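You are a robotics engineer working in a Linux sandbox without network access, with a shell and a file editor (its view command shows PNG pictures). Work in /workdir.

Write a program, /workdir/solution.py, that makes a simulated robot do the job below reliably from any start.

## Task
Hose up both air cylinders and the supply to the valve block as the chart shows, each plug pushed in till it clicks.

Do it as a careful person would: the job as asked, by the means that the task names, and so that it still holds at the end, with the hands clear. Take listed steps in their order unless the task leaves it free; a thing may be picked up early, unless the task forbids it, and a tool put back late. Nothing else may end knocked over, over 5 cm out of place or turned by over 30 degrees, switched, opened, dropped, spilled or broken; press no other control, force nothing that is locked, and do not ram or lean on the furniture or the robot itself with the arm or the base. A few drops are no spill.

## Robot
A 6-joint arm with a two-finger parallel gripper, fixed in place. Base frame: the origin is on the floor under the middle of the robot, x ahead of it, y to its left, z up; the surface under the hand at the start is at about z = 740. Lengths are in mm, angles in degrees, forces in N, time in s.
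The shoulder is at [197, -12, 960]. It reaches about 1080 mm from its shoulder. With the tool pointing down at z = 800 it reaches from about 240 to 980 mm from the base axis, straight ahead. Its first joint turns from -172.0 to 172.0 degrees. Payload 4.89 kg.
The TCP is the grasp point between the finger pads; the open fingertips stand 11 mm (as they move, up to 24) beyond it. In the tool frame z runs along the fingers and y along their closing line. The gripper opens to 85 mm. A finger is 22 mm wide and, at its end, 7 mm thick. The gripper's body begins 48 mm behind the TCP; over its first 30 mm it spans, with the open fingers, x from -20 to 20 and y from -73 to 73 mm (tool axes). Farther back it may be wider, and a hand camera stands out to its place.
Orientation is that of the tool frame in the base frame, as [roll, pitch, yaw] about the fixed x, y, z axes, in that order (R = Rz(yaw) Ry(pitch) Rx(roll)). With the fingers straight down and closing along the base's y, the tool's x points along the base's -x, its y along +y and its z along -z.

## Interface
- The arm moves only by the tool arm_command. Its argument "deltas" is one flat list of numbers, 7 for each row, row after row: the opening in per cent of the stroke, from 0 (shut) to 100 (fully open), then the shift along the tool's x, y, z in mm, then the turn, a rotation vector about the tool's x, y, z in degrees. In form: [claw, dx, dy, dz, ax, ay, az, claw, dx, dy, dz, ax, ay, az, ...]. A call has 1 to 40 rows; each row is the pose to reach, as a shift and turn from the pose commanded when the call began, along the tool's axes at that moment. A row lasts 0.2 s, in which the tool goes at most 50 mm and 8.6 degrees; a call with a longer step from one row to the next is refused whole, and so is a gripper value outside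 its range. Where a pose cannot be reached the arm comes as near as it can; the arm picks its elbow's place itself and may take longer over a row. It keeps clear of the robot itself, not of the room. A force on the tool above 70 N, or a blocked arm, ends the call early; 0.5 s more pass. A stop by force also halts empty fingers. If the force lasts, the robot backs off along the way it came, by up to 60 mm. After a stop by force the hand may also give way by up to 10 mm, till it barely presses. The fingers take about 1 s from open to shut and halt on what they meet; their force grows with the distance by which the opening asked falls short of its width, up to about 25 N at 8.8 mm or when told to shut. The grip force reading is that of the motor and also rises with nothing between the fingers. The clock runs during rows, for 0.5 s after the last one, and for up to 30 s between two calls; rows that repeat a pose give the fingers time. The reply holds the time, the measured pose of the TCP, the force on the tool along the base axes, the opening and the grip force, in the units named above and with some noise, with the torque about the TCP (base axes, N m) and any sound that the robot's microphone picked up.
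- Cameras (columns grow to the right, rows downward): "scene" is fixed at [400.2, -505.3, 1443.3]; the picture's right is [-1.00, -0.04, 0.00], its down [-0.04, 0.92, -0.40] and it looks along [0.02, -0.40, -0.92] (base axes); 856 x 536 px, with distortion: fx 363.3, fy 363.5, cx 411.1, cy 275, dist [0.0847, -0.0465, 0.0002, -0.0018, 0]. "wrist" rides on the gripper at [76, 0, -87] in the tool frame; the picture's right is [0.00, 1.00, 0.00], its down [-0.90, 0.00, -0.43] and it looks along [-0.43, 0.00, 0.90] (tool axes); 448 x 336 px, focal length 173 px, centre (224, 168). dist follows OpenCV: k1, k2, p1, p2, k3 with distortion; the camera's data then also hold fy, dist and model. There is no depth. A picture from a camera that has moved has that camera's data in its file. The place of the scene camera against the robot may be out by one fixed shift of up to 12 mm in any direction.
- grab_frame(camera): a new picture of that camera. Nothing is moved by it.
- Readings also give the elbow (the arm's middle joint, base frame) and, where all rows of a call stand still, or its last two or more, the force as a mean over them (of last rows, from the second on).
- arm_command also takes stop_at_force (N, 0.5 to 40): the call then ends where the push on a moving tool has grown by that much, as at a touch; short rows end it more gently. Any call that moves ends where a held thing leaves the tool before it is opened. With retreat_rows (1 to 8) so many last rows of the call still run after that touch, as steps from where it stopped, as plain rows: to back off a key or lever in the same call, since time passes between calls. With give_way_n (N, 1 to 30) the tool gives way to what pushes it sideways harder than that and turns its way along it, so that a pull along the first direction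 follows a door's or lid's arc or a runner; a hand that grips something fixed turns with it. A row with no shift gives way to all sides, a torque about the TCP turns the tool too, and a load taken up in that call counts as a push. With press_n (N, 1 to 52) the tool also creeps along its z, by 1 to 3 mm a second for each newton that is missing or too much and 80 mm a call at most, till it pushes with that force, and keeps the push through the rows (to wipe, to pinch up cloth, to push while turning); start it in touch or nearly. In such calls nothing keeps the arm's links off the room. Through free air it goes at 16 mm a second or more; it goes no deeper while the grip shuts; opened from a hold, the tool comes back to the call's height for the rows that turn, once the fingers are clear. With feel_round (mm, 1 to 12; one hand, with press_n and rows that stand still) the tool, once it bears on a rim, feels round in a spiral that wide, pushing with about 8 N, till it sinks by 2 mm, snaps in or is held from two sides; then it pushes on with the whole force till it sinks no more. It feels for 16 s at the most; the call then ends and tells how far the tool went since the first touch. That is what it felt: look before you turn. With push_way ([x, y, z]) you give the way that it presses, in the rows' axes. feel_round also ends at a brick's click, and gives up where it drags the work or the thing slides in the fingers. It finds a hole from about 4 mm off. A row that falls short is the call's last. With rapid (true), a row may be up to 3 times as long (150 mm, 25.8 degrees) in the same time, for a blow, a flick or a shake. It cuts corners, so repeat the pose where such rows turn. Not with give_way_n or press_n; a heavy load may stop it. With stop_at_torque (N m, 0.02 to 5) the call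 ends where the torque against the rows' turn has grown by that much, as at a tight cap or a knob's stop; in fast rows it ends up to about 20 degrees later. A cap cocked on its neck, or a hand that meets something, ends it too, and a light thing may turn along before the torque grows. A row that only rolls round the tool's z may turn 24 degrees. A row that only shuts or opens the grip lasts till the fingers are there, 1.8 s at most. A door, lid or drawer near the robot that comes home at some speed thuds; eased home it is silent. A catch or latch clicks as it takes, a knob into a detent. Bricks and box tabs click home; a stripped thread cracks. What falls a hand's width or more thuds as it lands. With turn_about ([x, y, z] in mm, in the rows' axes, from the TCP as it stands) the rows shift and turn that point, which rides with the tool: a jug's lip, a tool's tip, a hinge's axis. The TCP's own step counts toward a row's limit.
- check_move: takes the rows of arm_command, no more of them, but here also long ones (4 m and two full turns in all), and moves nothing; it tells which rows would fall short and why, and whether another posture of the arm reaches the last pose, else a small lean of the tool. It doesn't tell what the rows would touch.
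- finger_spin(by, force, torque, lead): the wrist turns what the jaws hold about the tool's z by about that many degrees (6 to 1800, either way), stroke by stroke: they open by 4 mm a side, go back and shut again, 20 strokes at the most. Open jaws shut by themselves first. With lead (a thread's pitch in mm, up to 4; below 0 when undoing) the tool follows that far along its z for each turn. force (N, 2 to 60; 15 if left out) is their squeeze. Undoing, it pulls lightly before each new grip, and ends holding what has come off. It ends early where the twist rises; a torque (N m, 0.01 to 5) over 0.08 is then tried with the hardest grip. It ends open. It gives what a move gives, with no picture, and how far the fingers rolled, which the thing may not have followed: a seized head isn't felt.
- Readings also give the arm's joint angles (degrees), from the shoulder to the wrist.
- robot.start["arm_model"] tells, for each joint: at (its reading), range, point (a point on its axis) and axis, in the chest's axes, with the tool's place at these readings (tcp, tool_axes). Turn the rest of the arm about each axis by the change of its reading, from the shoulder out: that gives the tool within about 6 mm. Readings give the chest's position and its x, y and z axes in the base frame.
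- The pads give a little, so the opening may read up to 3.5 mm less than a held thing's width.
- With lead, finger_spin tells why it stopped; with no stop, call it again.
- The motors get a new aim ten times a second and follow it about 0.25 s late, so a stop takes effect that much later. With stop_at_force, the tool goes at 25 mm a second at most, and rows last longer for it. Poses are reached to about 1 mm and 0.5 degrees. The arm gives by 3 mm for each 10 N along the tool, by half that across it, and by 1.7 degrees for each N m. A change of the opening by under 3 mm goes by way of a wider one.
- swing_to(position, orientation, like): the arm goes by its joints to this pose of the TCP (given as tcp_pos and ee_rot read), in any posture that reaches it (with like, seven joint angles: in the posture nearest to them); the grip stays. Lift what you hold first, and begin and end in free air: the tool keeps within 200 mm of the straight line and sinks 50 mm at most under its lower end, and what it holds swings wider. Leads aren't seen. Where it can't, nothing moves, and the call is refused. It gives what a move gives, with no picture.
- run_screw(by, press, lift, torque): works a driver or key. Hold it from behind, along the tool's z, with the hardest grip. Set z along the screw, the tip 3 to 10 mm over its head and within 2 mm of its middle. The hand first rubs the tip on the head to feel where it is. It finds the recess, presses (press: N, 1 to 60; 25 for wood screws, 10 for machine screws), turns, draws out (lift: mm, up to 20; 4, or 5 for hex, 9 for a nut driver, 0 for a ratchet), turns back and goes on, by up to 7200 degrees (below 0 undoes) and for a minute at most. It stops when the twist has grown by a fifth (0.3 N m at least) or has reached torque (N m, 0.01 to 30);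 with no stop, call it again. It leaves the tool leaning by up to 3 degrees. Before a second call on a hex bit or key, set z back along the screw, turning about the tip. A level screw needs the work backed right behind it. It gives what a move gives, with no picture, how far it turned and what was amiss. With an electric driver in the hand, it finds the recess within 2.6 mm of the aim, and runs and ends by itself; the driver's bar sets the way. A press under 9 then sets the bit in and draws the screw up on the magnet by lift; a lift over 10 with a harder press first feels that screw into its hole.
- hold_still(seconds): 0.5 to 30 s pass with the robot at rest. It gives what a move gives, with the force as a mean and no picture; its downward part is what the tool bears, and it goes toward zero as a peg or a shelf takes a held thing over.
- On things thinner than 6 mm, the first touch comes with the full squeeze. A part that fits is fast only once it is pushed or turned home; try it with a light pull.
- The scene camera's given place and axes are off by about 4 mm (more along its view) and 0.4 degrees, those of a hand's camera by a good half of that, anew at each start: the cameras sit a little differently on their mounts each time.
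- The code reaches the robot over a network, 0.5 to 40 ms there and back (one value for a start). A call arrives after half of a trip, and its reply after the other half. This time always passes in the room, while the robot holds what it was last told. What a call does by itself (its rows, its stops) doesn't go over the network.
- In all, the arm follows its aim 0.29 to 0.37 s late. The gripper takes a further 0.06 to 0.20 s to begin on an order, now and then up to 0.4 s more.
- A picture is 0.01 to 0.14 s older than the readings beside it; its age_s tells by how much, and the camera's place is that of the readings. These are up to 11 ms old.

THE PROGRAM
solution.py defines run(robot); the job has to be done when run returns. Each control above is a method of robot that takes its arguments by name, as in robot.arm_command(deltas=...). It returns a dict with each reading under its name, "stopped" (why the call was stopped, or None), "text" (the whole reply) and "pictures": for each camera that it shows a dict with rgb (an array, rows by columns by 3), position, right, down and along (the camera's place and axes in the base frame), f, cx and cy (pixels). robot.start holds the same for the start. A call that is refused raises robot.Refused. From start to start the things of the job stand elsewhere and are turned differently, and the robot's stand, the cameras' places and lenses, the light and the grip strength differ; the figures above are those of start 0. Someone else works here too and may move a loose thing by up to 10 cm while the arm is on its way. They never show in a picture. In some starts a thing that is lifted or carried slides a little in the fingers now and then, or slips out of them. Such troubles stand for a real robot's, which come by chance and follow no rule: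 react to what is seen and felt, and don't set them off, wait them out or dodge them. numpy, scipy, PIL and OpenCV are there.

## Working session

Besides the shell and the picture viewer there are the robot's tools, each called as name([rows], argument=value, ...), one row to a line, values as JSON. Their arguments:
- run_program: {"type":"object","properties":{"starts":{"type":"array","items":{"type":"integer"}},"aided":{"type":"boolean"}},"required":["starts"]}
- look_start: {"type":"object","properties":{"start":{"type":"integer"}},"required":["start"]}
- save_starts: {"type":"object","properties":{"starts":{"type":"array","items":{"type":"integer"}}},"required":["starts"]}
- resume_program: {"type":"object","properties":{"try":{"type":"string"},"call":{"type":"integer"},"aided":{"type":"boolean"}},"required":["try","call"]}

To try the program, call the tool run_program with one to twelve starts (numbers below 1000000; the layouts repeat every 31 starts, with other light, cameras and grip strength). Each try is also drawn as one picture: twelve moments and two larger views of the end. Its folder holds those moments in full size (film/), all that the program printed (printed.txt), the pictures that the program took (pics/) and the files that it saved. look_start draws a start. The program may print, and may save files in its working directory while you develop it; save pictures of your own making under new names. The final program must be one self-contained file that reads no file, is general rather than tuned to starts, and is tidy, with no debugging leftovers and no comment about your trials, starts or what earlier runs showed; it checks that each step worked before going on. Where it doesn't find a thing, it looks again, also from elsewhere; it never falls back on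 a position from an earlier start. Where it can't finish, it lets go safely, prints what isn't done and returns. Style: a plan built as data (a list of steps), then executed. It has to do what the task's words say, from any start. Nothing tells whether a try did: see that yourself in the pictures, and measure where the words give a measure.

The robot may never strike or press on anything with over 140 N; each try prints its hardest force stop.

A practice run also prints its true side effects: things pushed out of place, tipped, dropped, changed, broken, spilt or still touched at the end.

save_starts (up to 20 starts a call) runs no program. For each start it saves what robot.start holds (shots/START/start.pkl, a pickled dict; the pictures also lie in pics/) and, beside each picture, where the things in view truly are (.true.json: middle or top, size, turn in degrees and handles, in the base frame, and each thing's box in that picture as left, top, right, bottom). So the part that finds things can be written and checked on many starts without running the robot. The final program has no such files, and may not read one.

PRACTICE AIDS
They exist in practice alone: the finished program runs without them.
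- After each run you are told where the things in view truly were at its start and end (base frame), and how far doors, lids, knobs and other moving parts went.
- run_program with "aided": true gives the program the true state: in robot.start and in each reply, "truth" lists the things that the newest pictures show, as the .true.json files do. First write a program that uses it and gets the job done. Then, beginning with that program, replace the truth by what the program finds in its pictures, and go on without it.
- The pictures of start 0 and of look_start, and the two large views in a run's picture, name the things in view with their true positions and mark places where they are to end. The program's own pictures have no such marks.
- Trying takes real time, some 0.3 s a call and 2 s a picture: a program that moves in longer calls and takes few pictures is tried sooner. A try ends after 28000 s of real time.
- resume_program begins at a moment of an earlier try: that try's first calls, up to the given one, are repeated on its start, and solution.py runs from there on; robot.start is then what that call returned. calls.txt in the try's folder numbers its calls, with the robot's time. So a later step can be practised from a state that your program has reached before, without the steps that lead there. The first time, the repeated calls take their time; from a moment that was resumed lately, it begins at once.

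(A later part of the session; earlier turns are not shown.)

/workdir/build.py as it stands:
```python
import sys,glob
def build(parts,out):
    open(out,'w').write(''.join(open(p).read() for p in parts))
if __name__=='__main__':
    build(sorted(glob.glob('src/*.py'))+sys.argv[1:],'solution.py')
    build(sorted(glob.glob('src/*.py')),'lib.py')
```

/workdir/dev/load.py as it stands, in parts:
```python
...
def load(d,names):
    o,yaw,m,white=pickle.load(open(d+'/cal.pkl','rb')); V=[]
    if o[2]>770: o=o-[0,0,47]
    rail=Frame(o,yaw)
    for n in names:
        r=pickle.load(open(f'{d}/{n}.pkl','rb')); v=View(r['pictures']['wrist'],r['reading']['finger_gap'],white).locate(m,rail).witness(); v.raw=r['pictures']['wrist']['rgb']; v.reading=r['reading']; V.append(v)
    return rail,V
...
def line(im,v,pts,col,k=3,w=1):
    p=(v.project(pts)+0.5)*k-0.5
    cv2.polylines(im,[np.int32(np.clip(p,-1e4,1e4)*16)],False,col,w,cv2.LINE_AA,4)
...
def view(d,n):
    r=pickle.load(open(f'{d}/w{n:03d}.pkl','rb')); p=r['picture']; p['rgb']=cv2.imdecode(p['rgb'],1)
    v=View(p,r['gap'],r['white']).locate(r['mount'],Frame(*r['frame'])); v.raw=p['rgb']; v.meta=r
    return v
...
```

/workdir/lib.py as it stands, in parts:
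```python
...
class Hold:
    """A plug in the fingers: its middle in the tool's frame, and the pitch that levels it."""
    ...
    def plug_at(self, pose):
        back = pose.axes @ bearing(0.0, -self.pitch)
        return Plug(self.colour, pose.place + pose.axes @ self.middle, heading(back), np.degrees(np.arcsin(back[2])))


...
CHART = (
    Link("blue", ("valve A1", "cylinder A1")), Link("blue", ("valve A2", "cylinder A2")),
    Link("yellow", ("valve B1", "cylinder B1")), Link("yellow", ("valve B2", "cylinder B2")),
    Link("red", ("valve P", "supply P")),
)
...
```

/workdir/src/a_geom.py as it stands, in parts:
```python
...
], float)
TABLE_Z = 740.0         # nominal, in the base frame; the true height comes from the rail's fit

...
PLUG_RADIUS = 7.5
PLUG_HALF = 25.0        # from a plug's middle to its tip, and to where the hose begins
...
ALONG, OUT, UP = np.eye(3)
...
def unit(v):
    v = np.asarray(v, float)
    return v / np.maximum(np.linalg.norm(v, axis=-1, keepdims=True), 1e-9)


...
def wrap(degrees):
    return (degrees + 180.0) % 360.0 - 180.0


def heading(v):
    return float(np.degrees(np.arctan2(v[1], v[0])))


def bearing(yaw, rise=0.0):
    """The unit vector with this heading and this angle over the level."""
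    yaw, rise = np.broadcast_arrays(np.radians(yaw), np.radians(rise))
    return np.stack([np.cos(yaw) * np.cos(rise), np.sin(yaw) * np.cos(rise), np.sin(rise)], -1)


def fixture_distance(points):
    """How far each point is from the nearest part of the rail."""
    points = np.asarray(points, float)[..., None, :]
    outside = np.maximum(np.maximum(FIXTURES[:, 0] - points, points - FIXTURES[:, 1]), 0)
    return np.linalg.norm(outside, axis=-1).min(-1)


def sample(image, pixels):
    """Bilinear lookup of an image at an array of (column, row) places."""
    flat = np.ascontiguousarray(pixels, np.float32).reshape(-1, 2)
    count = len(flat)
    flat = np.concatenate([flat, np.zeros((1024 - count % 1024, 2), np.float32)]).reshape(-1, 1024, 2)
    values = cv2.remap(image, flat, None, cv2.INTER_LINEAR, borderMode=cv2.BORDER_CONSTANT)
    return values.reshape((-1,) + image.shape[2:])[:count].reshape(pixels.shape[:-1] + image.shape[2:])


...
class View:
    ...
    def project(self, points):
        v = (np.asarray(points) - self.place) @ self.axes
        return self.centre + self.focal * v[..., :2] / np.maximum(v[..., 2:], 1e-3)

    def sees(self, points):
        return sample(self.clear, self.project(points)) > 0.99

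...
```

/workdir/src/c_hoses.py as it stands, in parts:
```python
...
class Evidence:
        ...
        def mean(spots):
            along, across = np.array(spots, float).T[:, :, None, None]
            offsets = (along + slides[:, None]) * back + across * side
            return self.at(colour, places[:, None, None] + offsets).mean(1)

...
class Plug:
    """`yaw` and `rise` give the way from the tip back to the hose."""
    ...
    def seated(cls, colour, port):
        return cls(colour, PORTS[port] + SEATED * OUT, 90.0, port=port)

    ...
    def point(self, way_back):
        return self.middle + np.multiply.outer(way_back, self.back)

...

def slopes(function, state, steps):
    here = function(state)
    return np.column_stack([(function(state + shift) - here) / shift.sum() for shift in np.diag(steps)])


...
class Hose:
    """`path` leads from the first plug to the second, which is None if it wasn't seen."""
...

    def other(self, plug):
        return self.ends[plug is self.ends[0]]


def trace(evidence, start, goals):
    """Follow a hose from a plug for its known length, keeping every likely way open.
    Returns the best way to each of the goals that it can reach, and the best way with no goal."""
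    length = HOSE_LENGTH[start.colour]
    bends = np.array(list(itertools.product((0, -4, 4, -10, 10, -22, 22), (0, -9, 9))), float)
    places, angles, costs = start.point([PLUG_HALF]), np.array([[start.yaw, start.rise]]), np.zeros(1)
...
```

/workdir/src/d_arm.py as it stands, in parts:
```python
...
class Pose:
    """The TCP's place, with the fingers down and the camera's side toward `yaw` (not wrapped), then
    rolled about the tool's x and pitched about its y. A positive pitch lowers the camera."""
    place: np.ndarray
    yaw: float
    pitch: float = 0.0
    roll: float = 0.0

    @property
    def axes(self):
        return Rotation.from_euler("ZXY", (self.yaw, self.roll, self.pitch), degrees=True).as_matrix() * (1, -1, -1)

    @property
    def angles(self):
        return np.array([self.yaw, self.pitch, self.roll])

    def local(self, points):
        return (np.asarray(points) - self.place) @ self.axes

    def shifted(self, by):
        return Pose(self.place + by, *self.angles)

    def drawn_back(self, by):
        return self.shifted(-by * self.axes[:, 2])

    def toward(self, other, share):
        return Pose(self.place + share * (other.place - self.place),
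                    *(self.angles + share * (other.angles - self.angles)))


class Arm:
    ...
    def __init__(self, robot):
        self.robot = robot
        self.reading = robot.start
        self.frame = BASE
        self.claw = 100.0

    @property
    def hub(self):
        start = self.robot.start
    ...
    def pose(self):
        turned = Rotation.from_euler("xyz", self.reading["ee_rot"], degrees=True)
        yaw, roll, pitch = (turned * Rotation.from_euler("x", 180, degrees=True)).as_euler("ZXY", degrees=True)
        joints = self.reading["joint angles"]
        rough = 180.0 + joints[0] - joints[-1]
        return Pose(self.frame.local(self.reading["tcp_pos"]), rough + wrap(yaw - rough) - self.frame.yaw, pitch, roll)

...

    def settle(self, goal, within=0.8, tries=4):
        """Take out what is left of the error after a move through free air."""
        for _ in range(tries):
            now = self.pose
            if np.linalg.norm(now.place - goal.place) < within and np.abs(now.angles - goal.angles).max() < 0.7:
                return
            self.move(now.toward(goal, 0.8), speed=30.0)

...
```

View /workdir/v/a.png

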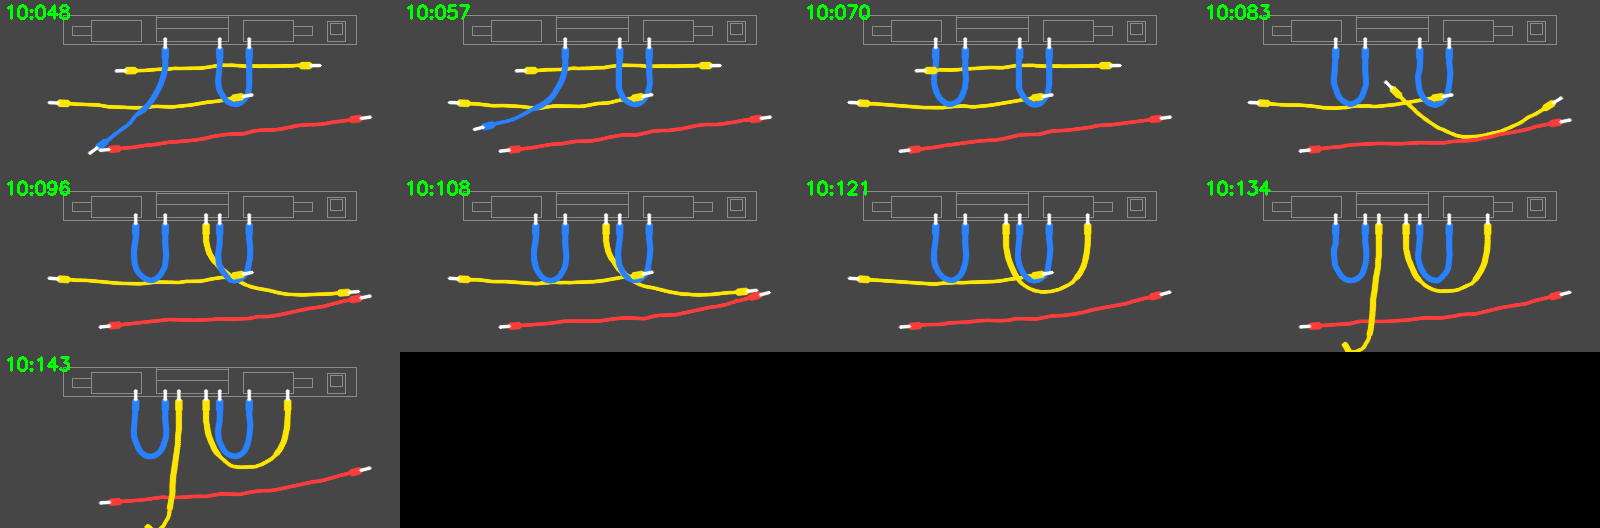

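```bash
cd /workdir && python3 - <<'EOF'
import re
def sub(path, old, new, count=1):
    s=open(path).read(); assert old in s, (path, old[:60]); open(path,'w').write(s.replace(old,new,count))
def between(path, a, b, new):
    s=open(path).read(); i=s.index(a); j=s.index(b,i) if b else len(s); open(path,'w').write(s[:i]+new+s[j:])

between('src/a_geom.py','def fixture_distance','def sample','')
sub('src/a_geom.py','TABLE_Z = 740.0 ','TABLE_EDGE = 305.0      # in front of the ports\nTABLE_Z = 740.0 ')

P='src/d_arm.py'
sub(P,'''        self.claw = 100.0

''','''        self.claw = 100.0
        self.popped = False

''')
between(P,'    @property\n    def clicked','    def settle','''    def heard(self, *sounds):
        return any(line.startswith("heard") and sound in line for line in self.reading["text"].splitlines() for sound in sounds)

    def swing(self, wrist):
        """The first joint's angle for a wrist at this offset from the hub, and how many degrees further
        it may turn before the elbow meets the robot's own mast."""
        x, y, z = np.moveaxis(wrist, -1, 0)
        radius = np.maximum(np.hypot(x, y), self.SIDESTEP)
        swing = np.degrees(np.arctan2(y, x) - np.arcsin(self.SIDESTEP / radius))
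        return swing, swing + self.frame.yaw + 77 + 0.045 * radius - 0.016 * np.maximum(z - 100, 0)

    def overreach(self, places):
        """Roughly how far each place on the table lies outside of what the upright tool reaches with ease."""
        wrists = places + self.WRIST * UP - self.hub
        return np.maximum(0, np.linalg.norm(wrists[..., :2], axis=-1) - 870) + 8 * np.maximum(0, 4 - self.swing(wrists)[1])

    def reaches(self, pose):
        """Whether the arm gets to a pose with its elbow bent and its joints inside their ranges."""
        axes = pose.axes
        wrist = pose.place - self.WRIST * axes[:, 2] - self.hub
        swing, spare = self.swing(wrist)
        if spare < 0 or np.hypot(*wrist[:2]) < 280:
            return False
        across = bearing(swing + 90)
        link = unit(np.cross(across, axes[:, 2]))
        forearm_end = wrist + self.FOREARM_END * link - self.SIDESTEP * across
        spin = np.degrees(np.arctan2(link @ axes[:, 1], link @ axes[:, 0]))
        rough = 180.0 + swing - pose.yaw
        return np.linalg.norm(forearm_end) < self.STRETCH and abs(rough + wrap(-spin - rough)) < 168

    def within_reach(self, pose):
        """This pose, moved away from the mast, or leaned outward and drawn in, as far as the arm needs."""
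        spare = self.swing(pose.place - self.WRIST * pose.axes[:, 2] - self.hub)[1]
        outward = unit((pose.place - self.hub) * (1, 1, 0))
        if spare < 0:
            outward = bearing(heading(outward) - 130)
        pitch, roll = -outward @ bearing(pose.yaw), outward @ bearing(pose.yaw + 90)
        for k in range(120):
            lean = min(2 * k, 30) * (spare >= 0)
            leaned = Pose(pose.place - outward * 3 * k, pose.yaw, pose.pitch + lean * pitch, pose.roll + lean * roll)
            if self.reaches(leaned):
                return leaned
        return pose

    def send(self, rows, **options):
        self.reading = self.robot.arm_command(deltas=[float(v) for row in rows for v in row], **options)
        self.popped |= self.heard("pop")
        return not self.reading["stopped"]

    def move(self, *goals, speed=220.0, spin=40.0, rest=0, gently=False, **options):
        """Go through the poses at this many mm and degrees a second; `gently` eases each start and
        stop, so that a hanging hose doesn't swing. False if stopped on the way."""
        steps = [self.pose]
        for goal in goals:
            last, turns = steps[-1], goal.angles - steps[-1].angles
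            time = max(np.linalg.norm(goal.place - last.place) / speed,
                       min(np.abs(turns).sum(), 1.3 * np.linalg.norm(turns)) / spin)
            count = max(1, int(np.ceil(time / 0.2)))
            steps += [last.toward(goal, k / count) for k in range(1, count + 1)]
        count, batch_size = len(steps) - 1, 40
        marks = np.r_[np.arange(1, count + 1), np.full(rest, count)]
        if gently:
            calls = int(np.ceil(count / 25))
            batch_size = max(14, int(np.ceil(1.6 * count / calls)))
            eased = 0.5 - 0.5 * np.cos(np.pi * np.arange(1, batch_size + 1) / batch_size)
            marks = (np.arange(calls)[:, None] + eased).ravel() * count / calls
        poses = [steps[int(mark)].toward(steps[min(int(mark) + 1, count)], mark % 1) for mark in marks]
        start = steps[0]
        for first in range(0, len(poses), batch_size):
            batch = poses[first:first + batch_size]
            turns = Rotation.from_matrix([start.axes.T @ step.axes for step in batch]).as_rotvec(degrees=True)
            if not self.send([[self.claw, *start.local(step.place), *by] for step, by in zip(batch, turns)], **options):
                return False
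            start = batch[-1]
        return True

''')

sub('src/c_hoses.py','''def slopes(''','''def sleeve_edge(view, plug):
    """How far behind its supposed place a plug lies, by the front edge of its sleeve, and how clear that edge is."""
    ways = np.arange(-18, 30, 0.25)
    side = unit(np.cross(view.place - plug.middle, plug.back))
    crest = plug.point(ways) + (PLUG_RADIUS - 0.2) * np.cross(plug.back, side)
    tint = np.mean([sample(view.tint[plug.colour], view.project(crest + way * side)) for way in (-2, 0, 2)], 0)
    total = np.r_[0, np.cumsum(tint)]
    at = np.arange(16, len(ways) - 56)
    clarity = (total[at + 16] - 2 * total[at] + total[at - 16]) / 16 * (total[at + 56] - total[at]) / 56
    return ways[at[clarity.argmax()]] - Plug.SLEEVE[0][0], clarity.max()


def slopes(''')
sub('src/c_hoses.py','''    def other(self, plug):
        return self.ends[plug is self.ends[0]]
''','''    def other(self, plug):
        return self.ends[plug is self.ends[0]]

    def with_guessed_end(self):
        """This hose with a second plug where its path ends."""
        back = unit(self.path[-2] - self.path[-1])
        guess = Plug(self.ends[0].colour, self.path[-1] - PLUG_HALF * back, heading(back), score=0.0)
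        return Hose((self.ends[0], guess), self.path, self.cost)
''')
EOF
python3 build.py && cat > dev/t7.py <<'EOF'
from load import *
for d in ('runs/011_start2','runs/011_start19','runs/010_start0','runs/010_start23'):
    out=[]
    for f in sorted(glob.glob(d+'/w*.pkl')):
        r=pickle.load(open(f,'rb'))
        if r['hold']:
            v=view(d,int(f[-7:-4])); h=Hold(**r['hold']); out.append('%s%.1f(%.2f)'%(h.colour[0],*sleeve_edge(v,h.plug_at(Pose(*r['pose'])))))
    print(d,*out)
    S=pickle.load(open(sorted(glob.glob(d+'/s[0-9]*.pkl'))[-1],'rb')); V=[view(d,k) for k in range(S['pics'][0],S['pics'][1]+1)]
    out=[]
    for l in CHART:
        for port in l.ports:
            p=Plug.seated(l.colour,port); v=min((v for v in V if v.sees(p.middle)),key=lambda v:np.linalg.norm(v.place-p.middle))
            out.append('%s%s%.1f(%.2f)'%(l.colour[0],'' if port in S['seated'][(l.colour,l.ports)] else '!',*sleeve_edge(v,p)))
    print('   ',*out)
EOF
python3 dev/t7.py
```

```text
runs/011_start2 b1.8(0.82) b8.2(0.83) b1.2(0.82) b-0.2(0.80) y-0.5(0.83) y-0.2(0.80) y-0.5(0.81) y-1.0(0.81) y0.5(0.62) r0.0(0.83) r1.2(0.85) r2.5(0.83)
    b-1.0(0.72) b-1.2(0.70) b-2.2(0.69) b-2.0(0.71) y-1.5(0.73) y-1.0(0.72) y-0.8(0.71) y-1.5(0.73) r!10.2(0.00) r-0.2(0.75)
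runs/011_start19 b-0.8(0.81) b-0.5(0.80) b-1.5(0.80) b-6.2(0.80) y-0.8(0.78) y-1.5(0.80) y0.2(0.83) y-0.5(0.81) r3.2(0.63) r2.2(0.86)
    b-1.8(0.71) b-1.8(0.72) b-1.2(0.67) b-0.2(0.70) y-1.2(0.74) y-1.5(0.74) y-0.8(0.72) y-1.2(0.75) r!9.0(0.00) r-0.5(0.76)
runs/010_start0 b0.2(0.55) b-0.8(0.78) b0.0(0.74) b3.5(0.71) y-0.5(0.80) y2.5(0.81) y-0.5(0.64)
    b-0.8(0.67) b-1.0(0.66) b-1.0(0.66) b-2.0(0.66) y-1.2(0.72) y-0.8(0.69) y!-13.0(0.01) y!16.0(0.00) r!-8.2(0.00) r!0.8(0.00)
runs/010_start23 b2.8(0.80) b3.0(0.73) b0.2(0.81) b0.0(0.81) y1.5(0.81) y-0.5(0.71) y0.5(0.81) y0.0(0.63) r1.2(0.79)
    b-1.8(0.69) b-1.0(0.69) b-0.5(0.61) b-1.2(0.65) y-0.8(0.72) y0.0(0.75) y-0.5(0.71) y-1.2(0.71) r!-9.2(0.00) r-1.0(0.72)
```

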